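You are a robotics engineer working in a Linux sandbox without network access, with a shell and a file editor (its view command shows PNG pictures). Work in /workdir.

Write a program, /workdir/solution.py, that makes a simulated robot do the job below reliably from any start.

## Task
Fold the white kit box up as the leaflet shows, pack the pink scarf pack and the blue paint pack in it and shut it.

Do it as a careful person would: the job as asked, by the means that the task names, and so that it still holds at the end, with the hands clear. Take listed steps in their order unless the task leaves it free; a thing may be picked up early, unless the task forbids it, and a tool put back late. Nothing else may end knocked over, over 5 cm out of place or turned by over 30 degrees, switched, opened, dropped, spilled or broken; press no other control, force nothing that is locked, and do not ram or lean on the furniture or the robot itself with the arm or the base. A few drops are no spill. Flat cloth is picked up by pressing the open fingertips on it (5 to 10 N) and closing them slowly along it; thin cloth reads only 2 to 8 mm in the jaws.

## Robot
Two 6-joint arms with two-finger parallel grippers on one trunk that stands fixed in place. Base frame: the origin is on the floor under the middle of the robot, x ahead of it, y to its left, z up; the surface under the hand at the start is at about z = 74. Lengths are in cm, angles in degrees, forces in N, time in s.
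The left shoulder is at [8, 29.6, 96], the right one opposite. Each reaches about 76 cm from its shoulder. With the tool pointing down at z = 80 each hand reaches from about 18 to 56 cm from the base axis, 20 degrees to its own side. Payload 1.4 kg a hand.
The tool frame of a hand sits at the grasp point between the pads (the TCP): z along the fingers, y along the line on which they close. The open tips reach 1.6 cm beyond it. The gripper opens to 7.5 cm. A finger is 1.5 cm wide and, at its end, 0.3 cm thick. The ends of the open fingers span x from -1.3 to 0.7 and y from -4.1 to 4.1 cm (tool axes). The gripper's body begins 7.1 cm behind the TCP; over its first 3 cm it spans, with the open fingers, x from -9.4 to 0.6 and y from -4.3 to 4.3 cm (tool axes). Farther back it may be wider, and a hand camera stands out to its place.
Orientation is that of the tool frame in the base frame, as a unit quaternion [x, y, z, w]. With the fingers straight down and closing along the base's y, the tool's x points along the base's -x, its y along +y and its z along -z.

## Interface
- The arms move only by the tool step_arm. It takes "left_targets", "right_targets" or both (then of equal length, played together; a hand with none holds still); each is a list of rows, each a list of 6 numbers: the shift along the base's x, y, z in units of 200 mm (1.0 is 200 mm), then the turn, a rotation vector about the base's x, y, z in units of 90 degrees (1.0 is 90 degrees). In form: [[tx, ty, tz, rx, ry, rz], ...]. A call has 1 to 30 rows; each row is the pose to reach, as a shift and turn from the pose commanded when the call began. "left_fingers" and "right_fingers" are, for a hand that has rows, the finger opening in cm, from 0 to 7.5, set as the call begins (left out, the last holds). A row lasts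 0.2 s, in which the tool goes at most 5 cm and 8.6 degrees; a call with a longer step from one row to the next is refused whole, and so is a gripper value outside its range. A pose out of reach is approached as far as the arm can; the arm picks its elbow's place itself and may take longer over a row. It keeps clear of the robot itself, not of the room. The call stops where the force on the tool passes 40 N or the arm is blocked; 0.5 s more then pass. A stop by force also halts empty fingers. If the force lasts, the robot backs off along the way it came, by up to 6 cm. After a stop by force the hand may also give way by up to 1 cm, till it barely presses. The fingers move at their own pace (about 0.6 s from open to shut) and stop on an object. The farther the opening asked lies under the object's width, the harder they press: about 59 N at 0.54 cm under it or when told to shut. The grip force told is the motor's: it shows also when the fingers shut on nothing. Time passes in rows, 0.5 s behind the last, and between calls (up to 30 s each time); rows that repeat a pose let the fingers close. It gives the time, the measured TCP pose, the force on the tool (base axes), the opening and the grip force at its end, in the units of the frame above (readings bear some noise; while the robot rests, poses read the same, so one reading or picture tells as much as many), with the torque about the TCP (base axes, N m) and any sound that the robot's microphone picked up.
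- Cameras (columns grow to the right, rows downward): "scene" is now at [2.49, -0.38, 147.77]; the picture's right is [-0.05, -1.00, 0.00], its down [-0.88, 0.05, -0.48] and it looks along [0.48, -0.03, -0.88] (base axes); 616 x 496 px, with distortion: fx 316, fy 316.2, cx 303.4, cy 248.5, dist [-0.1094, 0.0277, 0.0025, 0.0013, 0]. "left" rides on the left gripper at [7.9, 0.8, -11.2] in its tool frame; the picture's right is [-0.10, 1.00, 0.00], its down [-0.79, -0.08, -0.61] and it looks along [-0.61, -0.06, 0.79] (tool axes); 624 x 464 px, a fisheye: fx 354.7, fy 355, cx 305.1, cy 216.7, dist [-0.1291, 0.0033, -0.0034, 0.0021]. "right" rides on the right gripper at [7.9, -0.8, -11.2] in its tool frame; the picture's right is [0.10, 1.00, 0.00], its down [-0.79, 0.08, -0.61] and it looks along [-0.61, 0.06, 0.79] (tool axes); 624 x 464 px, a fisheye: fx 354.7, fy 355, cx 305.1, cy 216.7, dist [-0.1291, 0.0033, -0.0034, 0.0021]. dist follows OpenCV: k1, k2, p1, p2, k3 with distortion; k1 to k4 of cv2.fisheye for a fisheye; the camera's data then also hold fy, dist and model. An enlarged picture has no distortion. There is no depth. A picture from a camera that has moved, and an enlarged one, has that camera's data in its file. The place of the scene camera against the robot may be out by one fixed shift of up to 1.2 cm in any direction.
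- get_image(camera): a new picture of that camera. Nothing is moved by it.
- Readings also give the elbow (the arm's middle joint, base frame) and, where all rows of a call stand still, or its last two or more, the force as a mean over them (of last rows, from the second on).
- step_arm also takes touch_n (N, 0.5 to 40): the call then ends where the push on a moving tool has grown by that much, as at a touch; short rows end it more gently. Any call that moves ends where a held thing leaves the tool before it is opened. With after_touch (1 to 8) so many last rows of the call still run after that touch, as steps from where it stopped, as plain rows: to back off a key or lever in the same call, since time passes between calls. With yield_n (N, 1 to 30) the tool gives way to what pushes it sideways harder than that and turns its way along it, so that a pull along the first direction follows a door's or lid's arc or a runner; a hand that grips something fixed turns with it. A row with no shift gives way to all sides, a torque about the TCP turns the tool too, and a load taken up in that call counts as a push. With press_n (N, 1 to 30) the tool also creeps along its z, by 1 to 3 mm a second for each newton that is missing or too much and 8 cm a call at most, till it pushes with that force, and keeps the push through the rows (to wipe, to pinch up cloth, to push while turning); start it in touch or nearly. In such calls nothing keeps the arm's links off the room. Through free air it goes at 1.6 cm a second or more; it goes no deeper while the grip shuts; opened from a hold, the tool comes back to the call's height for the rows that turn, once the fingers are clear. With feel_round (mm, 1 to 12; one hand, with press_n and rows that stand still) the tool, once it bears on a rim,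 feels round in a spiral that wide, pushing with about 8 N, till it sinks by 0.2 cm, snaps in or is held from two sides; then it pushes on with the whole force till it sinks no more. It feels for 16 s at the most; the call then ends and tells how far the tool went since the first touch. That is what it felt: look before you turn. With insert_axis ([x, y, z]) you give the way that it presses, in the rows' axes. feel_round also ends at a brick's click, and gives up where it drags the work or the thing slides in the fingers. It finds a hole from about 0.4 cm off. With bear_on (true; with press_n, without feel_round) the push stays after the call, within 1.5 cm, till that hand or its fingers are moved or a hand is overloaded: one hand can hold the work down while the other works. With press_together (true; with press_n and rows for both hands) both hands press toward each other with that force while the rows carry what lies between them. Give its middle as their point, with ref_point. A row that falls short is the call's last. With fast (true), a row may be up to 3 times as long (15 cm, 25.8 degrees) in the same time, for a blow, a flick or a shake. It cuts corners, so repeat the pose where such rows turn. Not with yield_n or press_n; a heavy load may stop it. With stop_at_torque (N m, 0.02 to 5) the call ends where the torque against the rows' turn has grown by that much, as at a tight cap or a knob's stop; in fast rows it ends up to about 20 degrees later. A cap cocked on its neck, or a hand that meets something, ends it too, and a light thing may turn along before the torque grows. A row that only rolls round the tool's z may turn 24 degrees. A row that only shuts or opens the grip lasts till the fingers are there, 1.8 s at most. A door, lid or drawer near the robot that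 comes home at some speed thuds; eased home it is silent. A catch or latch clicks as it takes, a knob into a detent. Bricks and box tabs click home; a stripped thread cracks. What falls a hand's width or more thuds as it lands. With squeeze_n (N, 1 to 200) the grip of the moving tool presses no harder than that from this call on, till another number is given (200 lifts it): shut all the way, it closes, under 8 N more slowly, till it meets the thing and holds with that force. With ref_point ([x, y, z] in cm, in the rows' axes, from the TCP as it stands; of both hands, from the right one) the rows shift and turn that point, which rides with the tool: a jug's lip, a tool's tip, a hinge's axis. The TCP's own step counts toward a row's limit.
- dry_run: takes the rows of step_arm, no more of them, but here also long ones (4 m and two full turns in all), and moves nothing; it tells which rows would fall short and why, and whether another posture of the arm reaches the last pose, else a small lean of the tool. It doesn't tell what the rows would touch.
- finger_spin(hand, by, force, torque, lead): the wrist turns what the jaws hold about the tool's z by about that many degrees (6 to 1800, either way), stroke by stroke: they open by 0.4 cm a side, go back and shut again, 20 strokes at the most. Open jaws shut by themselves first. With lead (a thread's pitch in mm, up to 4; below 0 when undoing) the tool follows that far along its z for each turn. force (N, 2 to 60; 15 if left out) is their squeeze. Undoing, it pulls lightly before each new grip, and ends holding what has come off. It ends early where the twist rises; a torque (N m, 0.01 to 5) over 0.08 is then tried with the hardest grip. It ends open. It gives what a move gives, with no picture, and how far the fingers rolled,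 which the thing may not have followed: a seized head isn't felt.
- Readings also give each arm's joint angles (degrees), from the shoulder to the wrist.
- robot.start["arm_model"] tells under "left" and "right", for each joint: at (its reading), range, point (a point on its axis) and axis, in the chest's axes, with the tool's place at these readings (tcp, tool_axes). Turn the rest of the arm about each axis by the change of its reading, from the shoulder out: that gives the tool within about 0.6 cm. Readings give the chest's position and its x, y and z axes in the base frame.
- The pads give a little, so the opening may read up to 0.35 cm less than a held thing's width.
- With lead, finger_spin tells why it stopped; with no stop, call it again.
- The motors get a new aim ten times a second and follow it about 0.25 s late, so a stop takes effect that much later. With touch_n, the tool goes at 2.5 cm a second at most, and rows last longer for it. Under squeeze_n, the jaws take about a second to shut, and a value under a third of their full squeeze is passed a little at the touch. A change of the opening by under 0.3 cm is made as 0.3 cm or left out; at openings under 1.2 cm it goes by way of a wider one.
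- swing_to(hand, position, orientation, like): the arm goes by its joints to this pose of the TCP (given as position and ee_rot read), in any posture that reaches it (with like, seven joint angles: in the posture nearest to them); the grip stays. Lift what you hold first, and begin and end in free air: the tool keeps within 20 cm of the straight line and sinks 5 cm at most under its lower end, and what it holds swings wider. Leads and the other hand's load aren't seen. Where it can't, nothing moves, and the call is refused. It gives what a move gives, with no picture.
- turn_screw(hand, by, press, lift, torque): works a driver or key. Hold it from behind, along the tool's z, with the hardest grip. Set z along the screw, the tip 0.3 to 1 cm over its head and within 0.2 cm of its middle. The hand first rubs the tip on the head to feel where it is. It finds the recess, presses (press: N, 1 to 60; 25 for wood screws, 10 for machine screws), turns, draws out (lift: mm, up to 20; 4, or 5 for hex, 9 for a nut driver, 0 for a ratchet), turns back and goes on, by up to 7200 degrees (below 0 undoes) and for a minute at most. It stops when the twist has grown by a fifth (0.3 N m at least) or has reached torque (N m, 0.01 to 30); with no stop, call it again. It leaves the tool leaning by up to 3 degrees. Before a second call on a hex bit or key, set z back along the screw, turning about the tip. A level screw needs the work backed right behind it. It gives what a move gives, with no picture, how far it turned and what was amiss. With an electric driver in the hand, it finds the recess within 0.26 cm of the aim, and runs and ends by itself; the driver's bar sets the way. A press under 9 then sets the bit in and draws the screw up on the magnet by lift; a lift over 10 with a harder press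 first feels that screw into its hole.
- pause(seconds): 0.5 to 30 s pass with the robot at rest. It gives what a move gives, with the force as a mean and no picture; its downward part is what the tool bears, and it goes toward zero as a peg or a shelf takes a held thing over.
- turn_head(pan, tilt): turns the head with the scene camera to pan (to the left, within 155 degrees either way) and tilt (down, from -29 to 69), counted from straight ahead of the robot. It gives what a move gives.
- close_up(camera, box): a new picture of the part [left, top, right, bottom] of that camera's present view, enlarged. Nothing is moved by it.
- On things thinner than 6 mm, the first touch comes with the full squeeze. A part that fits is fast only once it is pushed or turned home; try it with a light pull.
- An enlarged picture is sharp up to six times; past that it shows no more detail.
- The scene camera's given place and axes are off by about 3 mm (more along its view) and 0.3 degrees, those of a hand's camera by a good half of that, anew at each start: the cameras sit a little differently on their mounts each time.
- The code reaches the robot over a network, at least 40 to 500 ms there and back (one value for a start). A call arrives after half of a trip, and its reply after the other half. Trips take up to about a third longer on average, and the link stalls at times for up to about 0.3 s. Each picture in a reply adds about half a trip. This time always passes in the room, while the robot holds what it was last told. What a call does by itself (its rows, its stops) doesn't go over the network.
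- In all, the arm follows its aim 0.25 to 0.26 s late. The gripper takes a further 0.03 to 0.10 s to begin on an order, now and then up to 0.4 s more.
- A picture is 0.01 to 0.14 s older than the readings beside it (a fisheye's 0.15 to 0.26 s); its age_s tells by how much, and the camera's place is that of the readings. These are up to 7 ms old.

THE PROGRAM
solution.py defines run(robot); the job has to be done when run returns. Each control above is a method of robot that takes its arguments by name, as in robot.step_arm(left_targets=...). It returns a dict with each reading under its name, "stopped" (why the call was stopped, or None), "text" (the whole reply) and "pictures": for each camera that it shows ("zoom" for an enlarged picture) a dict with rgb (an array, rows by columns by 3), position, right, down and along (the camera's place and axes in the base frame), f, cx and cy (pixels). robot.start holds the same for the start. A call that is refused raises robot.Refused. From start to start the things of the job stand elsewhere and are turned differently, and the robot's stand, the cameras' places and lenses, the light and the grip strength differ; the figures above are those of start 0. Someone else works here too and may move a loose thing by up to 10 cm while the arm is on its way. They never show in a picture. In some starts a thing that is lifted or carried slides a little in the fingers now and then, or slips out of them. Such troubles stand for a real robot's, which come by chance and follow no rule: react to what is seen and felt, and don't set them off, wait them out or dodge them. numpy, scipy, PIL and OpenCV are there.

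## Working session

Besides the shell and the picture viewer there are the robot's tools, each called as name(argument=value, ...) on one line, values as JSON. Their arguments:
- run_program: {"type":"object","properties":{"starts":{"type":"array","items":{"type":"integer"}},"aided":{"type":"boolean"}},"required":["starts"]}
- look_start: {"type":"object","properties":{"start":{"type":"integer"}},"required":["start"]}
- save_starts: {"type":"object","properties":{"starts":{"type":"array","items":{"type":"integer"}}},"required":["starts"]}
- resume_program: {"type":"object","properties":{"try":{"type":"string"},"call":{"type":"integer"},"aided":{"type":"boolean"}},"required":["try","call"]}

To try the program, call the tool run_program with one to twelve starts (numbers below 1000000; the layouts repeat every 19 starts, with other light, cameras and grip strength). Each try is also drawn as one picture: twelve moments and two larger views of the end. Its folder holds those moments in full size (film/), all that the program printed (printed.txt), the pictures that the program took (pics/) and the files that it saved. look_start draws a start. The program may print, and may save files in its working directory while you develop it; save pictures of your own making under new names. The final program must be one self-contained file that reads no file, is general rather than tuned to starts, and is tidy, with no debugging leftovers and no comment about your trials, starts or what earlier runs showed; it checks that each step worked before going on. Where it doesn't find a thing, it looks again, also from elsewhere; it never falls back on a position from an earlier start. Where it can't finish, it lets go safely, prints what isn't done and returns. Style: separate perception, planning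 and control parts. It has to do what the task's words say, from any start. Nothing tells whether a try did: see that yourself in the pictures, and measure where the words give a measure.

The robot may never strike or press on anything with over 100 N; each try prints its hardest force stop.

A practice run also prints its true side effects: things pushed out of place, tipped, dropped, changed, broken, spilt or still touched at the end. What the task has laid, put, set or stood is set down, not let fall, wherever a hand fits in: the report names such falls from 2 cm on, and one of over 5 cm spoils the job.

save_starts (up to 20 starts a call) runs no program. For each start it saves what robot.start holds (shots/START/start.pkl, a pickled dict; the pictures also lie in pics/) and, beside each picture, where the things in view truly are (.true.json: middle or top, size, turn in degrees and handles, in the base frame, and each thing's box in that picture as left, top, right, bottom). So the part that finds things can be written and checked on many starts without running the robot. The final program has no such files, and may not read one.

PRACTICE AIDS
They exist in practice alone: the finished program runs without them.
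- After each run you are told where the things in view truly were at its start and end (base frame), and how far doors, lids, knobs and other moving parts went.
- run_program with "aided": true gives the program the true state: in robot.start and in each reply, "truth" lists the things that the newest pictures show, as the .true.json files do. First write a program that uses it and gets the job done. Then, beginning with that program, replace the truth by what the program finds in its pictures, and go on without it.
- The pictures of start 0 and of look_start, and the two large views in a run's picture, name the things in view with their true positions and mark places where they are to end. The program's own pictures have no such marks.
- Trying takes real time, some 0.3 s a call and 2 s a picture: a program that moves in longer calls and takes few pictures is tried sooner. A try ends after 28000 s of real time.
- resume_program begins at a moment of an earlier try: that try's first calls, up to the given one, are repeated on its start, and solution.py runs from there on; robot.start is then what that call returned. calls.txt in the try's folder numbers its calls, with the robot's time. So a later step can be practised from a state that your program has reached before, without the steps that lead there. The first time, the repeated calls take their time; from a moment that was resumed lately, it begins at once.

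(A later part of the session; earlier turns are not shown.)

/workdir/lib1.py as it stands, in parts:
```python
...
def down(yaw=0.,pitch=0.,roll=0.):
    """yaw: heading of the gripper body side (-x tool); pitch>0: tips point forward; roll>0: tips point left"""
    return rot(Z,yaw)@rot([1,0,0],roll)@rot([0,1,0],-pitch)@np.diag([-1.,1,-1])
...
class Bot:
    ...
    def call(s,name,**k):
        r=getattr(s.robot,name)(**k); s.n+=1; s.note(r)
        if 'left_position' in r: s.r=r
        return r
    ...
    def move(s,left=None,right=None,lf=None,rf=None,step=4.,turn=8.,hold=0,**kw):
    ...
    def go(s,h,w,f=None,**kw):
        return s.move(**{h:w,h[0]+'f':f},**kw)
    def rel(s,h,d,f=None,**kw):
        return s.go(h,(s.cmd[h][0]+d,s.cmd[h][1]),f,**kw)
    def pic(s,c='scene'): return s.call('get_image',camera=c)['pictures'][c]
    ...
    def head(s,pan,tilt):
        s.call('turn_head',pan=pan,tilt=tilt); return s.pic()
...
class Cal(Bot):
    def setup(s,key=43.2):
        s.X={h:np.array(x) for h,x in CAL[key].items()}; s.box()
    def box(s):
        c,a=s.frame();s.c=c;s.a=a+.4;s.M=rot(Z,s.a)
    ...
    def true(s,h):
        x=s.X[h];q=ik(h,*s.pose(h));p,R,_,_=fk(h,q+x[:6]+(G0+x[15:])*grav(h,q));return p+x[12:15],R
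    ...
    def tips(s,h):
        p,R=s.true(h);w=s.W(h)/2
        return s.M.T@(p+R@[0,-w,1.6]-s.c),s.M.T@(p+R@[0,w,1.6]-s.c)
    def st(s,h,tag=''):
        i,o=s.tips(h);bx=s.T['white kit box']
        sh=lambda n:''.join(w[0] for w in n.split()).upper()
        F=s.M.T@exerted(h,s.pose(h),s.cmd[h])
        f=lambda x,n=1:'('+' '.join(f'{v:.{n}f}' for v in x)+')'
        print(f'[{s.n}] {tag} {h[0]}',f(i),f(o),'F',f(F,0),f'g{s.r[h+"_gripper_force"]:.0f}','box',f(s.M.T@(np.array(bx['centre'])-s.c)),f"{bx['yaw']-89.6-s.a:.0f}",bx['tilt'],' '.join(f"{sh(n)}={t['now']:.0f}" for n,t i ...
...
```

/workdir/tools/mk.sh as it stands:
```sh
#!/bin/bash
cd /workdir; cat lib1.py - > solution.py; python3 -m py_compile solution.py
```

```bash
cd /workdir && tools/mk.sh <<'E'
def exp(b):
    b.setup();h='right'
    b.move(left=([30,38,98],down(0,10)))
    b.head(-8,62)
    W=7.2;y0=7.0;press=20
    def P(y,z,tilt,F=0,w=W,mid=False):
        return b.P(h,(0,y,z),down(0,0,-tilt),(0,-w/2,1.6),-F*Z,(0,0,1.6) if mid else None)
    for top in [22,35,50]:
        b.box()
        b.go(h,P(y0,3,0),W)
        b.go(h,P(y0,.3,1),step=1)
        b.go(h,P(y0,.2,1,press,mid=True),step=1)
        b.go(h,P(y0+.2,.2,1,press,6.5,mid=True),0,squeeze_n=15,hold=10);b.st(h,'squeeze')
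        y=b.tips(h)[0][1]
        for t in [4,12,top/2+6,top]:
            b.go(h,P(y,.2,-t,press,b.W(h)),turn=2);b.st(h,'rolled')
            if b.W(h)<2: break
        b.pic()
        b.go(h,P(y,.2,-top,press,7.4),7.4,hold=3);b.st(h,'open')
        b.go(h,P(y-1,6,-top,0,7.4));b.st(h,'away')
        b.call('pause',seconds=10);b.st(h,'later')
E
```

```text
(no output)
```

run_program(starts=[13], aided=true)

```text
start 13: the program ran to its end; ended at 84 s after 39 calls; force stops 1, the hardest at 40 N; side effects: none; picture: runs/018_start13/film.png
truly, at the start (base frame, cm): white kit box middle [43.2, -8.0, 74.1], turned 135.0 degrees; pink scarf pack middle [57.3, 15.2, 75.0], turned 109.0 degrees; white kit box inside top [43.1, -8.1, 74.3], turned 135.0 degrees; blue paint pack middle [69.4, 18.1, 74.9], turned 127.0 degrees; white kit box back wall middle [35.6, -15.6, 74.1], turned to -0.0 degrees (shut 90.0, open 0.0); white kit box right back ear middle [27.7, -7.7, 74.1], turned to 0.0 degrees (shut 90.0, open 0.0); white kit box lid middle [28.5, -22.9, 74.1], turned to 0.0 degrees (shut 90.0, open 0.0); white kit box right lid wing middle [21.0, -16.0, 74.1], turned to 0.0 degrees (shut 90.0, open 0.0); white kit box right side middle [35.2, -0.1, 74.1], turned to 0.0 degrees (shut 90.0, open 0.0); white kit box right front ear middle [42.8, 7.5, 74.1], turned to -0.0 degrees (shut 90.0, open 0.0); white kit box left back ear middle [43.7, -23.5, 74.1], turned to 0.0 degrees (shut 90.0, open 0.0); white kit box left lid wing middle [35.5, -30.3, 74.1], turned to 0.0 degrees (shut 90.0, open 0.0); white kit box lid flap middle [21.6, -29.8, 74.1], turned to 0.0 degrees (shut 90.0, open 0.0); white kit box left side middle [51.2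, -15.9, 74.1], turned to 0.0 degrees (shut 90.0, open 0.0); white kit box front wall middle [50.7, -0.4, 74.1], turned to -0.0 degrees (shut 90.0, open 0.0); white kit box wall top middle [52.8, 1.7, 74.1], turned to -0.0 degrees (shut 90.0, open 0.0)
truly, at the end (base frame, cm): white kit box middle [43.6, -8.8, 74.1], turned 135.0 degrees; pink scarf pack middle [57.3, 15.2, 75.0], turned 109.0 degrees; white kit box inside top [43.5, -8.9, 74.3], turned 135.0 degrees; blue paint pack middle [69.4, 18.1, 74.9], turned 127.0 degrees; white kit box right side middle [35.9, -1.0, 75.3], turned to 27.4 degrees (shut 90.0, open 0.0); white kit box right front ear middle [43.6, 6.6, 75.3], turned to 0.0 degrees (shut 90.0, open 0.0); white kit box right back ear middle [28.4, -8.5, 75.3], turned to 0.0 degrees (shut 90.0, open 0.0); white kit box front wall middle [51.3, -1.2, 74.2], turned to 0.2 degrees (shut 90.0, open 0.0); white kit box back wall middle [36.0, -16.3, 74.2], turned to 0.0 degrees (shut 90.0, open 0.0); white kit box wall top middle [53.3, 0.8, 74.2], turned to 0.0 degrees (shut 90.0, open 0.0); white kit box inner wall middle [55.3, 2.8, 74.2], turned to 0.0 degrees (shut 90.0, open 0.0); white kit box left side middle [51.5, -16.7, 74.2], turned to 0.0 degrees (shut 90.0, open 0.0); white kit box right lid wing middle [21.4, -16.5, 74.2], turned to 0.0 degrees (shut 90.0, open 0.0); white kit box left front ear middle [59.1, -9.2, 74.2], turned to 0.2 degrees (shut 90.0, open 0.0); white kit box left back ear middle [43.9, -24.2, 74.2], turned to 0.0 degrees (shut 90.0, open 0.0); white kit box lid middle [28.7, -23.5, 74.2], turned to -0.0 degrees (shut 90.0, open 0.0)
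truly, parts that move: white kit box back wall turns from 90 (shut) to 0 (open) degrees: -0 at the start, -0 to 0.2 on the way, 0 at the end; white kit box right back ear turns from 90 (shut) to 0 (open) degrees: 0 at the start, 0 to 0.1 on the way, 0 at the end; white kit box lid turns from 90 (shut) to 0 (open) degrees: 0 at the start, -0.2 to 0 on the way, -0 at the end; white kit box right lid wing turns from 90 (shut) to 0 (open) degrees: 0 at the start, 0 to 0 on the way, 0 at the end; white kit box right side turns from 90 (shut) to 0 (open) degrees: 0 at the start, 0 to 60.3 on the way, 27.4 at the end; white kit box right front ear turns from 90 (shut) to 0 (open) degrees: -0 at the start, -0 to -0 on the way, 0 at the end; white kit box left back ear turns from 90 (shut) to 0 (open) degrees: 0 at the start, 0 to 0 on the way, 0 at the end; white kit box left lid wing turns from 90 (shut) to 0 (open) degrees: 0 at the start, 0 to 0 on the way, 0 at the end
[7] squeeze r (-0.1 7.1 -0.0) (-0.1 13.9 -0.3) F (-0 1 -19) g15 box (0.0 0.1 0.1) 0 0 
[8] rolled r (-0.1 7.1 -0.0) (-0.1 13.9 0.4) F (-0 4 -18) g13 box (0.0 0.1 0.1) 0 0 RS=7
[9] rolled r (-0.1 7.1 -0.0) (-0.1 13.6 1.2) F (-0 4 -17) g10 box (0.0 0.1 0.1) 0 0 RS=17
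[10] rolled r (-0.1 7.4 -0.0) (-0.1 11.9 1.2) F (0 4 -17) g0 box (0.0 0.1 0.1) 0 0 RS=4
[11] rolled r (-0.1 7.1 -0.0) (-0.1 9.8 1.0) F (0 3 -17) g0 box (0.0 0.1 0.1) 0 0 RS=4
[13] open r (-0.0 7.2 -0.0) (-0.1 14.0 2.8) F (0 3 -17) g0 box (0.0 0.1 0.1) 0 0 RS=4
[14] away r (0.2 6.5 5.9) (0.2 13.3 8.8) F (-0 -1 0) g0 box (-0.1 0.1 0.1) 0 0 RS=4
[15] later r (0.2 6.4 5.9) (0.2 13.2 8.7) F (-0 -1 1) g0 box (-0.1 0.1 0.1) 0 0 RS=4
[19] squeeze r (-0.1 7.0 -0.0) (-0.1 13.9 -0.3) F (-0 1 -19) g14 box (0.0 0.1 0.1) 0 0 RS=4
[20] rolled r (-0.1 7.0 -0.0) (-0.1 13.8 0.4) F (0 4 -18) g11 box (0.0 0.1 0.1) 0 0 RS=10
[21] rolled r (-0.1 7.1 -0.0) (-0.1 13.6 1.2) F (0 4 -17) g12 box (0.0 0.1 0.1) 0 0 RS=18
[22] STOP right p [35.6  -1.06 77.39] p-cmd [0.02 1.92 5.66] rot [ 1.4  -1.2  -2.16] F [1.1 0.6 0.8] w 6.22 stops so far: 1, the hardest at 40 N stopped in row 4 (right hand): the force on the tool passed its limit at 40 N (the readings are from after the
[22] rolled r (-0.2 7.4 0.5) (-0.2 13.2 2.6) F (0 0 0) g0 box (0.0 0.0 0.2) 0 0 RS=8
[23] rolled r (-0.1 7.0 -0.1) (-0.2 12.0 3.3) F (0 2 -16) g0 box (0.0 0.0 0.1) 0 0 RS=8
[25] open r (-0.1 7.1 -0.1) (-0.1 13.1 4.1) F (0 2 -17) g0 box (0.0 0.0 0.1) 0 0 RS=8
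[26] away r (-0.1 5.9 5.5) (-0.1 12.0 9.7) F (-0 -0 2) g0 box (0.0 0.0 0.2) 0 0 RS=8
[27] later r (-0.1 5.8 5.5) (-0.1 12.0 9.7) F (-1 -0 1) g0 box (0.0 0.0 0.2) 0 0 RS=8
[31] squeeze r (0.1 6.7 -0.0) (0.1 13.8 -0.3) F (-0 1 -19) g11 box (0.0 0.0 0.1) 0 0 RS=8
[32] rolled r (0.1 6.7 -0.1) (0.1 13.7 0.3) F (0 4 -18) g14 box (0.0 0.0 0.1) 0 0 RS=15
[33] rolled r (0.1 7.0 -0.0) (0.1 13.3 1.2) F (0 4 -17) g9 box (0.0 0.0 0.1) 0 0 RS=26
[34] rolled r (0.1 8.0 -0.1) (0.1 12.0 2.4) F (0 1 -14) g13 box (-0.0 -0.4 0.1) 0 0 RS=40
[35] rolled r (0.1 7.8 -0.2) (0.0 10.8 3.4) F (0 -3 -16) g10 box (-0.0 -0.4 0.1) 0 0 RS=60
[37] open r (0.1 7.8 -0.2) (0.1 12.3 5.5) F (0 -2 -16) g0 box (-0.0 -0.4 0.1) 0 0 RS=27
LIMIT right [ 25.18  68.54  45.05  88.79  44.04 -29.81]
[38] away r (-0.0 5.4 5.3) (-0.0 10.2 10.9) F (-1 0 1) g0 box (-0.2 -0.9 0.1) 0 0 RS=27
[39] later r (-0.0 5.5 5.3) (-0.1 10.3 10.9) F (-1 0 1) g0 box (-0.2 -0.9 0.1) 0 0 RS=27
```

```bash
cd /workdir && tools/mk.sh <<'E'
def exp(b):
    b.pic();b.setup();h='right';press=14
    def P(y,z,tilt,F=0,w=7.4,mid=False):
        return b.P(h,(0,y,z),down(0,15,-tilt),(0,-w/2,1.6),-F*Z,(0,0,1.6) if mid else None)
    for top,wend,wait in [(20,4.2,0),(20,4.2,20),(30,4.5,0),(30,3.2,0),(35,2,0),(40,1,0),(40,1,20)]:
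        b.box();th=np.radians(b.T['right side']['now'])
        d=min(4,7.0-5*np.cos(th));y=8.65-d;print('---',top,wend,wait,d)
        b.go(h,P(y,6,0),7.4)
        b.go(h,P(y,.3,0),step=2)
        b.go(h,P(y,.2,-3,press),step=1)
        w=d+5*np.cos(th)+.2
        b.go(h,P(y,.2,-3,press,w),w,squeeze_n=12,hold=2)
        for k in range(1,7):
            wk=w+(wend-w)*(k/6)**1.5
            b.go(h,P(y,.2,-3-(top-3)*k/6,press,wk),wk,turn=3,hold=1)
        b.st(h,'rolled')
        if wait: b.call('pause',seconds=wait);b.st(h,'held')
        b.pic()
        b.go(h,P(y,.2,-top,press,5.5),5.5,hold=3)
        b.go(h,P(y,.2,0,press,7.4),7.4,hold=3)
        b.go(h,P(y,6,0,0,7.4));b.st(h,'away')
E
```

```text
(no output)
```

resume_program(try="018_start13", call=39, aided=true)

```text
start 13: the program ran to its end; ended at 243 s after 101 calls; force stops 1, the hardest at 40 N; side effects: none; picture: runs/019_start13/film.png
truly, at the start (base frame, cm): white kit box middle [43.2, -8.0, 74.1], turned 135.0 degrees; pink scarf pack middle [57.3, 15.2, 75.0], turned 109.0 degrees; white kit box inside top [43.1, -8.1, 74.3], turned 135.0 degrees; blue paint pack middle [69.4, 18.1, 74.9], turned 127.0 degrees; white kit box back wall middle [35.6, -15.6, 74.1], turned to -0.0 degrees (shut 90.0, open 0.0); white kit box right back ear middle [27.7, -7.7, 74.1], turned to 0.0 degrees (shut 90.0, open 0.0); white kit box lid middle [28.5, -22.9, 74.1], turned to 0.0 degrees (shut 90.0, open 0.0); white kit box right lid wing middle [21.0, -16.0, 74.1], turned to 0.0 degrees (shut 90.0, open 0.0); white kit box right side middle [35.2, -0.1, 74.1], turned to 0.0 degrees (shut 90.0, open 0.0); white kit box right front ear middle [42.8, 7.5, 74.1], turned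 to -0.0 degrees (shut 90.0, open 0.0); white kit box left back ear middle [43.7, -23.5, 74.1], turned to 0.0 degrees (shut 90.0, open 0.0); white kit box left lid wing middle [35.5, -30.3, 74.1], turned to 0.0 degrees (shut 90.0, open 0.0); white kit box lid flap middle [21.6, -29.8, 74.1], turned to 0.0 degrees (shut 90.0, open 0.0); white kit box left side middle [51.2, -15.9, 74.1], turned to 0.0 degrees (shut 90.0, open 0.0); white kit box front wall middle [50.7, -0.4, 74.1], turned to -0.0 degrees (shut 90.0, open 0.0); white kit box wall top middle [52.8, 1.7, 74.1], turned to -0.0 degrees (shut 90.0, open 0.0)
truly, at the end (base frame, cm): white kit box middle [46.4, -12.9, 74.1], turned 135.0 degrees; pink scarf pack middle [57.3, 15.2, 75.0], turned 109.0 degrees; white kit box inside top [46.3, -13.0, 74.3], turned 135.0 degrees; blue paint pack middle [69.4, 18.1, 74.9], turned 127.0 degrees; white kit box right side middle [38.9, -5.5, 75.9], turned to 42.9 degrees (shut 90.0, open 0.0); white kit box right back ear middle [31.4, -13.1, 75.9], turned to 0.0 degrees (shut 90.0, open 0.0); white kit box right front ear middle [46.5, 2.1, 75.9], turned to -0.0 degrees (shut 90.0, open 0.0); white kit box back wall middle [38.9, -20.5, 74.2], turned to 0.1 degrees (shut 90.0, open 0.0); white kit box front wall middle [53.9, -5.3, 74.2], turned to 0.1 degrees (shut 90.0, open 0.0); white kit box wall top middle [56.0, -3.2, 74.2], turned to -0.0 degrees (shut 90.0, open 0.0); white kit box inner wall middle [58.0, -1.2, 74.2], turned to 0.0 degrees (shut 90.0, open 0.0); white kit box right lid wing middle [24.2, -20.9, 74.2], turned to 0.1 degrees (shut 90.0, open 0.0); white kit box left side middle [54.4, -20.8, 74.2], turned to 0.3 degrees (shut 90.0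, open 0.0); white kit box lid middle [31.7, -27.8, 74.2], turned to -0.1 degrees (shut 90.0, open 0.0); white kit box left back ear middle [46.9, -28.4, 74.2], turned to 0.2 degrees (shut 90.0, open 0.0); white kit box left front ear middle [61.9, -13.1, 74.2], turned to 0.2 degrees (shut 90.0, open 0.0)
truly, parts that move: white kit box back wall turns from 90 (shut) to 0 (open) degrees: -0 at the start, -0 to 0.2 on the way, 0.1 at the end; white kit box right back ear turns from 90 (shut) to 0 (open) degrees: 0 at the start, 0 to 0.1 on the way, 0 at the end; white kit box lid turns from 90 (shut) to 0 (open) degrees: 0 at the start, -0.2 to 0 on the way, -0.1 at the end; white kit box right lid wing turns from 90 (shut) to 0 (open) degrees: 0 at the start, 0 to 0.1 on the way, 0.1 at the end; white kit box right side turns from 90 (shut) to 0 (open) degrees: 0 at the start, 0 to 75.4 on the way, 42.9 at the end; white kit box right front ear turns from 90 (shut) to 0 (open) degrees: -0 at the start, -0 to -0 on the way, -0 at the end; white kit box left back ear turns from 90 (shut) to 0 (open) degrees: 0 at the start, 0 to 0.2 on the way, 0.2 at the end; white kit box left lid wing turns from 90 (shut) to 0 (open) degrees: 0 at the start, 0 to 0 on the way, 0 at the end
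--- 20 4.2 0 2.5609230743179934
[11] rolled r (-0.4 7.6 0.2) (-0.4 11.7 1.9) F (-0 -1 -11) g6 box (-0.1 -0.8 0.1) -1 0 RS=47
[15] away r (0.1 6.1 6.1) (0.0 13.5 6.1) F (0 0 -0) g0 box (-0.1 -0.8 0.1) -1 0 RS=27
--- 20 4.2 20 2.5529181335435123
[25] rolled r (-0.3 7.7 0.2) (-0.4 11.9 2.0) F (-0 -1 -11) g9 box (-0.2 -0.8 0.1) 0 0 RS=42
[26] held r (-0.3 7.6 0.2) (-0.4 11.8 2.0) F (-0 -1 -12) g8 box (-0.2 -0.8 0.1) 0 0 RS=42
[30] away r (0.1 6.1 6.2) (0.1 13.5 6.2) F (1 0 -1) g0 box (-0.2 -0.8 0.1) 0 0 RS=24
--- 30 4.5 0 2.435829113834786
[40] rolled r (-0.5 7.7 0.2) (-0.5 11.6 2.6) F (-0 -2 -11) g3 box (0.0 -0.6 0.1) 1 0 RS=50
[44] away r (-0.0 6.2 5.9) (-0.1 13.6 5.9) F (0 0 0) g0 box (-0.1 -0.6 0.1) 1 0 RS=24
--- 30 3.2 0 2.4465816959691145
[54] rolled r (-0.4 7.7 0.2) (-0.4 11.5 2.6) F (-1 -3 -11) g10 box (-0.1 -0.6 0.1) 0 0 RS=54
[58] away r (0.0 6.4 6.1) (0.0 13.7 6.1) F (1 0 -0) g0 box (-0.1 -0.6 0.1) 0 0 RS=27
--- 35 2 0 2.5489359769443674
[68] rolled r (-0.6 7.6 0.1) (-0.6 11.1 2.9) F (0 -4 -12) g10 box (-0.1 -0.6 0.1) 0 0 RS=59
[72] away r (0.1 6.1 6.1) (0.0 13.4 6.1) F (0 0 -1) g0 box (-0.1 -0.6 0.1) 0 0 RS=28
--- 40 1 0 2.5770951239245807
[82] rolled r (-0.5 7.5 0.1) (-0.5 10.6 3.2) F (-0 -4 -13) g9 box (-0.1 -0.6 0.1) 0 0 RS=68
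[86] away r (0.2 6.0 6.0) (0.1 13.4 6.0) F (0 0 0) g0 box (-0.2 -0.6 0.1) 0 0 RS=32
--- 40 1 20 2.76903416936218
[96] rolled r (-0.6 7.3 0.1) (-0.6 10.3 3.0) F (0 -4 -13) g8 box (-0.1 -0.6 0.1) 0 0 RS=75
[97] held r (-0.6 7.2 0.1) (-0.5 10.2 3.0) F (0 -4 -13) g8 box (-0.1 -0.8 0.1) 0 0 RS=75
[101] away r (0.2 5.9 6.2) (0.1 13.3 6.1) F (0 0 -0) g0 box (-0.1 -0.8 0.1) 0 0 RS=43
```

```bash
cd /workdir && tools/mk.sh <<'E'
def exp(b):
    b.pic();b.setup();h='left'
    H=down(0,25,8)
    b.go('right',b.P('right',(-2,-3,8),H),0)
    b.go('right',b.P('right',(-2,-3,.3),H),step=2)
    b.go('right',b.P('right',(-2,-3,.2),H,F=-12*Z),step=1);b.st('right');b.box()
    def tip(th,r=3.7):
        t=np.radians(th);tilt=np.interp(th,[0,40,100,180],[40,40,15,15])
        a=np.radians(tilt);up=np.array([0,np.sin(a),np.cos(a)])
        n=np.array([0,np.sin(t),-np.cos(t)]);e=np.array([0,np.cos(t),np.sin(t)])
        if th<90-tilt: p=5*e-1.3*up+.5*np.array([0,np.cos(a),-np.sin(a)])
        else: p=r*e+.45*n
        return b.P(h,p+[0,8.65,.125],down(0,0,-tilt))
    L=down(0,0,-40)
    b.go(h,b.P(h,(0,15,8),L),0)
    b.go(h,b.P(h,(0,14.5,1),L),step=2)
    th0=27
    for top,wait in [(90,0),(90,20),(110,0),(130,0),(130,10),(150,0),(170,0),(170,10)]:
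        b.go(h,[tip(t) for t in np.linspace(th0-10,top,10)],step=1.5);b.st(h,f'push {top}')
        if wait: b.call('pause',seconds=wait)
        if top>=150: b.pic()
        b.go(h,[tip(t) for t in np.linspace(top,max(25,top-80),8)],step=1.5);b.st(h,'back')
        th0=max(35,top-70)
    b.rel(h,8*Z);b.st(h)
    b.call('pause',seconds=30);b.st(h)
E
```

```text
(no output)
```

resume_program(try="018_start13", call=39, aided=true)

```text
start 13: the program ran to its end; ended at 207 s after 30 calls; force stops 0; side effects: kit box is still touched; picture: runs/020_start13/film.png
truly, at the start (base frame, cm): white kit box middle [43.2, -8.0, 74.1], turned 135.0 degrees; pink scarf pack middle [57.3, 15.2, 75.0], turned 109.0 degrees; white kit box inside top [43.1, -8.1, 74.3], turned 135.0 degrees; blue paint pack middle [69.4, 18.1, 74.9], turned 127.0 degrees; white kit box back wall middle [35.6, -15.6, 74.1], turned to -0.0 degrees (shut 90.0, open 0.0); white kit box right back ear middle [27.7, -7.7, 74.1], turned to 0.0 degrees (shut 90.0, open 0.0); white kit box lid middle [28.5, -22.9, 74.1], turned to 0.0 degrees (shut 90.0, open 0.0); white kit box right lid wing middle [21.0, -16.0, 74.1], turned to 0.0 degrees (shut 90.0, open 0.0); white kit box right side middle [35.2, -0.1, 74.1], turned to 0.0 degrees (shut 90.0, open 0.0); white kit box right front ear middle [42.8, 7.5, 74.1], turned to -0.0 degrees (shut 90.0, open 0.0); white kit box left back ear middle [43.7, -23.5, 74.1], turned to 0.0 degrees (shut 90.0, open 0.0); white kit box left lid wing middle [35.5, -30.3, 74.1], turned to 0.0 degrees (shut 90.0, open 0.0); white kit box lid flap middle [21.6, -29.8, 74.1], turned to 0.0 degrees (shut 90.0, open 0.0); white kit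 box left side middle [51.2, -15.9, 74.1], turned to 0.0 degrees (shut 90.0, open 0.0); white kit box front wall middle [50.7, -0.4, 74.1], turned to -0.0 degrees (shut 90.0, open 0.0); white kit box wall top middle [52.8, 1.7, 74.1], turned to -0.0 degrees (shut 90.0, open 0.0)
truly, at the end (base frame, cm): white kit box middle [44.2, -9.6, 74.1], turned 134.0 degrees; pink scarf pack middle [57.3, 15.2, 75.0], turned 109.0 degrees; white kit box inside top [44.0, -9.7, 74.3], turned 134.0 degrees; blue paint pack middle [69.4, 18.1, 74.9], turned 127.0 degrees; white kit box left side middle [51.9, -17.7, 74.2], turned to 0.1 degrees (shut 90.0, open 0.0); white kit box back wall middle [36.4, -17.0, 74.1], turned to 0.1 degrees (shut 90.0, open 0.0); white kit box left back ear middle [44.3, -25.1, 74.2], turned to 0.1 degrees (shut 90.0, open 0.0); white kit box right side middle [36.5, -1.7, 75.3], turned to 25.8 degrees (shut 90.0, open 0.0); white kit box front wall middle [51.9, -2.1, 74.2], turned to 0.2 degrees (shut 90.0, open 0.0); white kit box left front ear middle [59.7, -10.2, 74.2], turned to 0.2 degrees (shut 90.0, open 0.0); white kit box right back ear middle [28.9, -9.1, 75.3], turned to 0.0 degrees (shut 90.0, open 0.0); white kit box right front ear middle [44.3, 5.8, 75.3], turned to -0.0 degrees (shut 90.0, open 0.0); white kit box wall top middle [53.9, -0.1, 74.2], turned to -0.0 degrees (shut 90.0, open 0.0); white kit box lid middle [29.1, -24.1, 74.2], turned to -0.1 degrees (shut 90.0, open 0.0); white kit box inner wall middle [56.0, 1.9, 74.2], turned to 0.0 degrees (shut 90.0, open 0.0); white kit box left lid wing middle [35.9, -31.7, 74.2], turned to 0.0 degrees (shut 90.0, open 0.0)
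truly, parts that move: white kit box back wall turns from 90 (shut) to 0 (open) degrees: -0 at the start, -0 to 0.1 on the way, 0.1 at the end; white kit box right back ear turns from 90 (shut) to 0 (open) degrees: 0 at the start, 0 to 0 on the way, 0 at the end; white kit box lid turns from 90 (shut) to 0 (open) degrees: 0 at the start, -0.1 to 0 on the way, -0.1 at the end; white kit box right lid wing turns from 90 (shut) to 0 (open) degrees: 0 at the start, 0 to 0 on the way, 0 at the end; white kit box right side turns from 90 (shut) to 0 (open) degrees: 0 at the start, 0 to 50.9 on the way, 25.8 at the end; white kit box right front ear turns from 90 (shut) to 0 (open) degrees: -0 at the start, -0 to -0 on the way, -0 at the end; white kit box left back ear turns from 90 (shut) to 0 (open) degrees: 0 at the start, 0 to 0.1 on the way, 0.1 at the end; white kit box left lid wing turns from 90 (shut) to 0 (open) degrees: 0 at the start, 0 to 0 on the way, 0 at the end
[4]  r (-2.2 -3.5 0.2) (-2.2 -3.5 0.2) F (1 1 -12) g18 box (0.0 0.3 0.1) 0 0 RS=27
[7] push 90 l (-0.0 12.0 2.6) (-0.0 12.0 2.6) F (-0 -4 -2) g39 box (0.0 0.0 0.1) 0 0 RS=47
[8] back l (0.0 12.7 1.0) (0.0 12.7 1.0) F (-0 -1 -0) g39 box (0.0 0.0 0.1) 0 0 RS=28
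[9] push 90 l (-0.1 12.1 2.6) (-0.1 12.1 2.6) F (-0 -4 -1) g39 box (0.0 0.0 0.1) 0 0 RS=47
[11] back l (0.1 12.6 1.1) (0.1 12.6 1.1) F (-0 -0 -0) g38 box (0.0 0.0 0.1) 0 0 RS=28
[12] push 110 l (-0.1 11.8 2.9) (-0.1 11.8 2.9) F (-1 -5 -4) g39 box (0.0 0.0 0.1) 0 0 RS=51
[13] back l (0.0 12.5 1.4) (0.0 12.5 1.4) F (-0 -1 -1) g39 box (0.0 0.0 0.1) 0 0 RS=28
[14] push 130 l (-0.1 12.1 2.6) (-0.1 12.1 2.6) F (-1 -8 -7) g39 box (-0.1 -0.1 0.1) 0 0 RS=46
[15] back l (0.0 12.3 1.8) (0.0 12.3 1.8) F (-0 -0 2) g39 box (-0.1 -0.1 0.1) 0 0 RS=33
[16] push 130 l (-0.1 11.9 2.8) (-0.1 11.9 2.8) F (-2 -8 -7) g39 box (-0.1 -0.1 0.1) 0 0 RS=49
[18] back l (-0.1 12.2 1.9) (-0.1 12.2 1.9) F (0 1 3) g39 box (-0.0 -0.1 0.1) 0 0 RS=34
[19] push 150 l (-0.2 12.9 0.9) (-0.2 12.9 0.9) F (-1 -9 -5) g39 box (-0.1 -0.4 0.1) 0 0 RS=22
[21] back l (-0.0 11.8 2.3) (-0.0 11.8 2.3) F (-0 -1 2) g39 box (-0.1 -0.5 0.1) 0 0 RS=40
[22] push 170 l (-0.2 12.5 -0.2) (-0.2 12.5 -0.2) F (-1 -9 -6) g39 box (-0.1 -1.0 0.1) -1 0 RS=10
[24] back l (-0.1 11.2 2.6) (-0.1 11.2 2.6) F (-0 -2 1) g39 box (-0.1 -1.1 0.1) -1 0 RS=44
[25] push 170 l (-0.1 12.4 -0.1) (-0.1 12.4 -0.1) F (-1 -9 -6) g39 box (-0.1 -1.1 0.1) -1 0 RS=9
[28] back l (-0.1 11.1 2.6) (-0.1 11.1 2.6) F (0 -1 2) g39 box (-0.2 -1.3 0.1) -1 0 RS=42
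[29]  l (0.2 9.3 11.6) (0.2 9.3 11.6) F (-0 0 0) g39 box (-0.2 -1.3 0.1) -1 0 RS=26
[30]  l (0.1 9.2 11.7) (0.1 9.2 11.7) F (-0 0 0) g40 box (-0.2 -1.3 0.1) -1 0 RS=26
```

```bash
cd /workdir && tools/mk.sh <<'E'
def exp(b):
    b.pic();b.setup();h='left'
    H=down(0,25,8)
    b.go('right',b.P('right',(-2,-3,8),H),0)
    b.go('right',b.P('right',(-2,-3,.3),H),step=2)
    b.go('right',b.P('right',(-2,-3,.2),H,F=-18*Z),step=1);b.st('right');b.box()
    def tip(th,F=2.5):
        t=np.radians(th);tilt=np.interp(th,[0,40,100,180],[40,40,15,15])
        a=np.radians(tilt);up=np.array([0,np.sin(a),np.cos(a)])
        n=np.array([0,np.sin(t),-np.cos(t)]);e=np.array([0,np.cos(t),np.sin(t)])
        s=np.interp(th,[30,60,100,150],[2.3,1.9,1.3,.9])
        if th<90-tilt: p=5*e-s*up+.5*np.array([0,np.cos(a),-np.sin(a)])
        else: p=(5-s)*e+.45*n
        return b.P(h,p+[0,8.65,.125],down(0,0,-tilt),F=-F*n)
    L=down(0,0,-40)
    b.go(h,b.P(h,(0,15,8),L),0)
    b.go(h,b.P(h,(0,14,.6),L),step=2)
    b.go(h,tip(30,0),step=1);b.st(h)
    th0=40
    for top,wait in [(60,0),(90,0),(90,20),(110,0),(130,0),(130,10),(150,0),(170,0),(170,10)]:
        b.go(h,[tip(t) for t in np.linspace(th0-10,top,10)],step=1.5);b.st(h,f'push {top}')
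        if wait: b.call('pause',seconds=wait)
        if top>=150: b.pic()
        b.go(h,[tip(t,0) for t in np.linspace(top,max(30,top-80),8)],step=1.5);b.st(h,'back')
        th0=max(40,top-70)
    b.rel(h,8*Z);b.st(h)
    b.call('pause',seconds=30);b.st(h)
E
```

```text
(no output)
```

resume_program(try="018_start13", call=39, aided=true)

```text
start 13: the program ran to its end; ended at 215 s after 33 calls; force stops 0; side effects: kit box is still touched; picture: runs/021_start13/film.png
truly, at the start (base frame, cm): white kit box middle [43.2, -8.0, 74.1], turned 135.0 degrees; pink scarf pack middle [57.3, 15.2, 75.0], turned 109.0 degrees; white kit box inside top [43.1, -8.1, 74.3], turned 135.0 degrees; blue paint pack middle [69.4, 18.1, 74.9], turned 127.0 degrees; white kit box back wall middle [35.6, -15.6, 74.1], turned to -0.0 degrees (shut 90.0, open 0.0); white kit box right back ear middle [27.7, -7.7, 74.1], turned to 0.0 degrees (shut 90.0, open 0.0); white kit box lid middle [28.5, -22.9, 74.1], turned to 0.0 degrees (shut 90.0, open 0.0); white kit box right lid wing middle [21.0, -16.0, 74.1], turned to 0.0 degrees (shut 90.0, open 0.0); white kit box right side middle [35.2, -0.1, 74.1], turned to 0.0 degrees (shut 90.0, open 0.0); white kit box right front ear middle [42.8, 7.5, 74.1], turned to -0.0 degrees (shut 90.0, open 0.0); white kit box left back ear middle [43.7, -23.5, 74.1], turned to 0.0 degrees (shut 90.0, open 0.0); white kit box left lid wing middle [35.5, -30.3, 74.1], turned to 0.0 degrees (shut 90.0, open 0.0); white kit box lid flap middle [21.6, -29.8, 74.1], turned to 0.0 degrees (shut 90.0, open 0.0); white kit box left side middle [51.2, -15.9, 74.1], turned to 0.0 degrees (shut 90.0, open 0.0); white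 kit box front wall middle [50.7, -0.4, 74.1], turned to -0.0 degrees (shut 90.0, open 0.0); white kit box wall top middle [52.8, 1.7, 74.1], turned to -0.0 degrees (shut 90.0, open 0.0)
truly, at the end (base frame, cm): white kit box middle [43.4, -8.6, 74.1], turned 135.0 degrees; pink scarf pack middle [57.3, 15.2, 75.0], turned 109.0 degrees; white kit box inside top [43.3, -8.8, 74.3], turned 135.0 degrees; blue paint pack middle [69.4, 18.1, 74.9], turned 127.0 degrees; white kit box left side middle [51.3, -16.6, 74.2], turned to 0.1 degrees (shut 90.0, open 0.0); white kit box back wall middle [35.8, -16.2, 74.1], turned to 0.1 degrees (shut 90.0, open 0.0); white kit box right side middle [37.1, -2.3, 76.7], turned to 83.1 degrees (shut 90.0, open 0.0); white kit box left back ear middle [43.7, -24.1, 74.2], turned to 0.1 degrees (shut 90.0, open 0.0); white kit box front wall middle [51.0, -1.1, 74.2], turned to 0.0 degrees (shut 90.0, open 0.0); white kit box right back ear middle [29.5, -9.8, 76.7], turned to -0.8 degrees (shut 90.0, open 0.0); white kit box right front ear middle [44.7, 5.3, 76.7], turned to -0.8 degrees (shut 90.0, open 0.0); white kit box left front ear middle [58.9, -9.0, 74.2], turned to 0.2 degrees (shut 90.0, open 0.0); white kit box wall top middle [53.1, 0.9, 74.2], turned to -0.0 degrees (shut 90.0, open 0.0); white kit box lid middle [28.5, -23.4, 74.2], turned to -0.1 degrees (shut 90.0, open 0.0); white kit box left lid wing middle [35.5, -30.8, 74.2], turned to 0.0 degrees (shut 90.0, open 0.0); white kit box inner wall middle [55.1, 2.9, 74.2], turned to 0.0 degrees (shut 90.0, open 0.0)
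truly, parts that move: white kit box back wall turns from 90 (shut) to 0 (open) degrees: -0 at the start, -0 to 0.1 on the way, 0.1 at the end; white kit box right back ear turns from 90 (shut) to 0 (open) degrees: 0 at the start, -10.8 to 0 on the way, -0.8 at the end; white kit box lid turns from 90 (shut) to 0 (open) degrees: 0 at the start, -0.1 to 0 on the way, -0.1 at the end; white kit box right lid wing turns from 90 (shut) to 0 (open) degrees: 0 at the start, 0 to 0 on the way, 0 at the end; white kit box right side turns from 90 (shut) to 0 (open) degrees: 0 at the start, 0 to 139.8 on the way, 83.1 at the end; white kit box right front ear turns from 90 (shut) to 0 (open) degrees: -0 at the start, -10.8 to -0 on the way, -0.8 at the end; white kit box left back ear turns from 90 (shut) to 0 (open) degrees: 0 at the start, 0 to 0.1 on the way, 0.1 at the end; white kit box left lid wing turns from 90 (shut) to 0 (open) degrees: 0 at the start, 0 to 0 on the way, 0 at the end
[4]  r (-2.4 -3.3 0.1) (-2.4 -3.3 0.1) F (1 1 -18) g17 box (0.0 0.3 0.1) 0 0 RS=27
[7]  l (-0.0 12.0 0.4) (-0.0 12.0 0.4) F (0 -0 -1) g39 box (0.0 0.0 0.1) 0 0 RS=28
[8] push 60 l (0.0 10.9 2.2) (0.0 10.9 2.2) F (1 -1 3) g39 box (0.0 0.0 0.1) 0 0 RS=53
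[9] back l (-0.0 12.0 0.5) (-0.0 12.0 0.5) F (-0 -1 0) g39 box (0.0 0.0 0.1) 0 0 RS=29
[10] push 90 l (-0.0 10.2 2.9) (-0.0 10.2 2.9) F (0 -3 1) g39 box (0.0 0.0 0.1) 0 0 RS=69
[11] back l (-0.0 11.8 0.7) (-0.0 11.8 0.7) F (-0 -1 -0) g40 box (0.0 0.0 0.1) 0 0 RS=33
[12] push 90 l (-0.0 10.1 3.0) (-0.0 10.1 3.0) F (0 -3 1) g39 box (0.0 0.0 0.1) 0 0 RS=71
[14] back l (0.1 11.7 0.7) (0.1 11.7 0.7) F (-0 -1 -0) g39 box (0.0 0.0 0.1) 0 0 RS=41
[15] push 110 l (0.1 8.8 3.3) (0.1 8.8 3.3) F (-0 -3 -1) g39 box (0.0 0.0 0.1) 0 0 RS=87
[16] back l (0.0 11.8 0.8) (0.0 11.8 0.8) F (-0 -0 0) g39 box (0.0 0.0 0.1) 0 0 RS=45
[17] push 130 l (0.0 8.5 2.7) (0.0 8.5 2.7) F (-1 -4 -2) g40 box (0.0 0.0 0.1) 0 0 RS=94
[18] back l (-0.0 11.1 1.9) (-0.0 11.1 1.9) F (-0 0 1) g40 box (0.0 0.0 0.1) 0 0 RS=49
[19] push 130 l (-0.1 8.6 2.7) (-0.1 8.6 2.7) F (-0 -4 -2) g39 box (0.0 0.0 0.1) 0 0 RS=91
[21] back l (-0.0 10.9 2.1) (-0.0 10.9 2.1) F (0 1 2) g39 box (0.0 0.0 0.1) 0 0 RS=52
[22] push 150 l (-0.1 8.0 1.9) (-0.1 8.0 1.9) F (-1 -5 -4) g39 box (0.0 0.0 0.1) 0 0 RS=108
[24] back l (-0.1 10.4 2.6) (-0.1 10.4 2.6) F (0 0 2) g40 box (0.0 0.0 0.1) 0 0 RS=63
[25] push 170 l (-0.1 6.7 1.8) (-0.1 6.7 1.8) F (-1 -5 -8) g39 box (0.0 0.0 0.1) 0 0 RBE=-2 RFE=-2 RS=136
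[27] back l (-0.1 9.4 3.3) (-0.1 9.4 3.3) F (0 -0 1) g39 box (0.0 0.0 0.1) 0 0 RBE=-1 RFE=-1 RS=79
[28] push 170 l (-0.1 5.9 2.4) (-0.1 5.9 2.4) F (-1 -5 -9) g39 box (0.0 0.0 0.1) 0 0 RBE=-7 RFE=-7 RS=139
[31] back l (-0.1 9.1 3.5) (-0.1 9.1 3.5) F (0 -0 1) g39 box (0.0 0.0 0.1) 0 0 RBE=-1 RFE=-1 RS=84
[32]  l (-0.0 9.2 11.5) (-0.0 9.2 11.5) F (0 0 1) g39 box (0.0 0.0 0.1) 0 0 RBE=-1 RFE=-1 RS=83
[33]  l (-0.0 9.2 11.5) (-0.0 9.2 11.5) F (0 0 1) g39 box (0.0 0.0 0.1) 0 0 RBE=-1 RFE=-1 RS=83
```

```bash
cd /workdir && cat tools/top.py | head -40; python3 - <<'E'
import json,glob,numpy as np
for s in range(19):
    T={}
    for f in glob.glob(f'shots/{s}/pics/*.true.json'):
        for t in json.load(open(f)): T[t['name']]=t
    b=T['white kit box'];print(s,b['centre'][:2],b['yaw']-90,[(T[n]['centre'][:2],T[n]['yaw']) for n in ('pink scarf pack','blue paint pack') if n in T],[n for n in T if 'kit box' not in n and 'pack' not in n])
E
```

```text
import json,pickle,numpy as np,cv2
from PIL import Image,ImageDraw
def project(p,P):
    d=P-np.array(p['position']);z=d@np.array(p['along']);x=d@np.array(p['right'])/z;y=d@np.array(p['down'])/z
    if p.get('model')=='radial':
        k1,k2,p1,p2,k3=p['dist'];r2=x*x+y*y;s=1+k1*r2+k2*r2*r2+k3*r2**3
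        x,y=x*s+2*p1*x*y+p2*(r2+2*x*x),y*s+p1*(r2+2*y*y)+2*p2*x*y
    return x*p['f']+p['cx'],y*p.get('fy',p['f'])+p['cy']
S=3.6
W=Image.new('RGB',(5*396,4*432))
for i in range(19):
    s=pickle.load(open(f'shots/{i}/start.pkl','rb'));p=s['pictures']['scene']
    Y,X=np.meshgrid(55-np.arange(396)/S,110-np.arange(432)/S)
    x,y=project(p,np.stack([X,Y,X*0+74],-1))
    im=Image.fromarray(cv2.remap(p['rgb'],x.astype('f4'),y.astype('f4'),cv2.INTER_LINEAR))
    D=ImageDraw.Draw(im);D.text((3,3),str(i),fill=(255,0,0))
    for a in range(0,110,10):
        for b in range(-50,51,10):
            u,v=(55-b)*S,(110-a)*S;r=2 if b==0 and a%50==0 else 0.7;D.ellipse([u-r,v-r,u+r,v+r],fill=(255,0,0))
    W.paste(im,((i%5)*396,(i//5)*432))
W.save('/tmp/a.png')Traceback (most recent call last):
  File "<stdin>", line 5, in <module>
TypeError: string indices must be integers, not 'str'
```

```bash
cd /workdir && python3 tools/top.py; python3 - <<'E'
import json,glob,numpy as np
for s in range(19):
    T={}
    for f in glob.glob(f'shots/{s}/pics/*.true.json'):
        d=json.load(open(f))
        if isinstance(d,dict): d=d['things']
        for t in d: T[t['name']]=t
    b=T['white kit box'];print(s,b['centre'][:2],b['yaw']-90,[(T[n]['centre'][:2],T[n]['yaw']) for n in ('pink scarf pack','blue paint pack') if n in T],[n for n in T if 'kit box' not in n and 'pack' not in n])
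E
```

```text
0 [36.8, -5.8] 29.0 [([50.2, 21.8], -4.0), ([67.1, 11.8], 146.0)] []
1 [34.0, -1.7] 62.0 [([58.5, 13.2], 55.0), ([66.4, -2.8], -13.0)] []
2 [30.8, -15.2] 50.0 [([40.7, 10.3], 8.0), ([58.4, 0.1], 98.0)] []
3 [37.0, -15.9] 27.0 [([47.4, 8.2], -151.0), ([64.7, 6.3], -66.0)] []
4 [38.9, -5.9] 19.0 [([56.4, 13.9], -49.0), ([70.2, 9.5], 57.0)] []
5 [29.2, -6.3] 63.0 [([47.8, 17.4], -142.0), ([58.3, 6.4], -163.0)] []
6 [32.1, -19.9] 21.0 [([49.9, 10.9], 33.0), ([59.4, 4.5], 163.0)] []
7 [36.0, -9.8] 22.0 [([51.8, 14.3], 13.0), ([72.9, 7.3], -24.0)] []
8 [32.1, 0.0] 58.0 [([39.0, 31.5], 95.0), ([49.5, 24.0], -176.0)] []
9 [29.9, -9.0] 36.0 [([54.0, -4.5], -121.0), ([65.8, 5.1], -11.0)] []
10 [31.9, -9.0] 42.0 [([59.5, -1.1], -75.0), ([67.4, 8.6], 153.0)] []
11 [34.6, -14.5] 40.0 [([57.3, 13.0], 72.0), ([62.9, -2.5], -33.0)] []
12 [34.9, -14.7] 55.0 [([44.5, 11.6], -174.0), ([68.9, 2.8], -53.0)] []
13 [43.2, -8.0] 45.0 [([57.3, 15.2], 109.0), ([69.4, 18.1], 127.0)] []
14 [33.3, -6.2] 44.0 [([64.7, 3.0], -89.0), ([49.1, 15.5], -66.0)] []
15 [33.1, -10.5] 59.0 [([52.5, 17.9], -120.0), ([62.3, 0.6], 29.0)] []
16 [40.0, -0.3] 51.0 [([65.1, -1.8], 87.0), ([65.9, 16.3], -165.0)] []
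17 [40.6, -11.1] 44.0 [([56.7, 20.4], -134.0), ([67.7, 12.8], -138.0)] []
18 [36.9, -14.7] 27.0 [([48.3, 10.6], 59.0), ([69.1, 6.1], 4.0)] []
```

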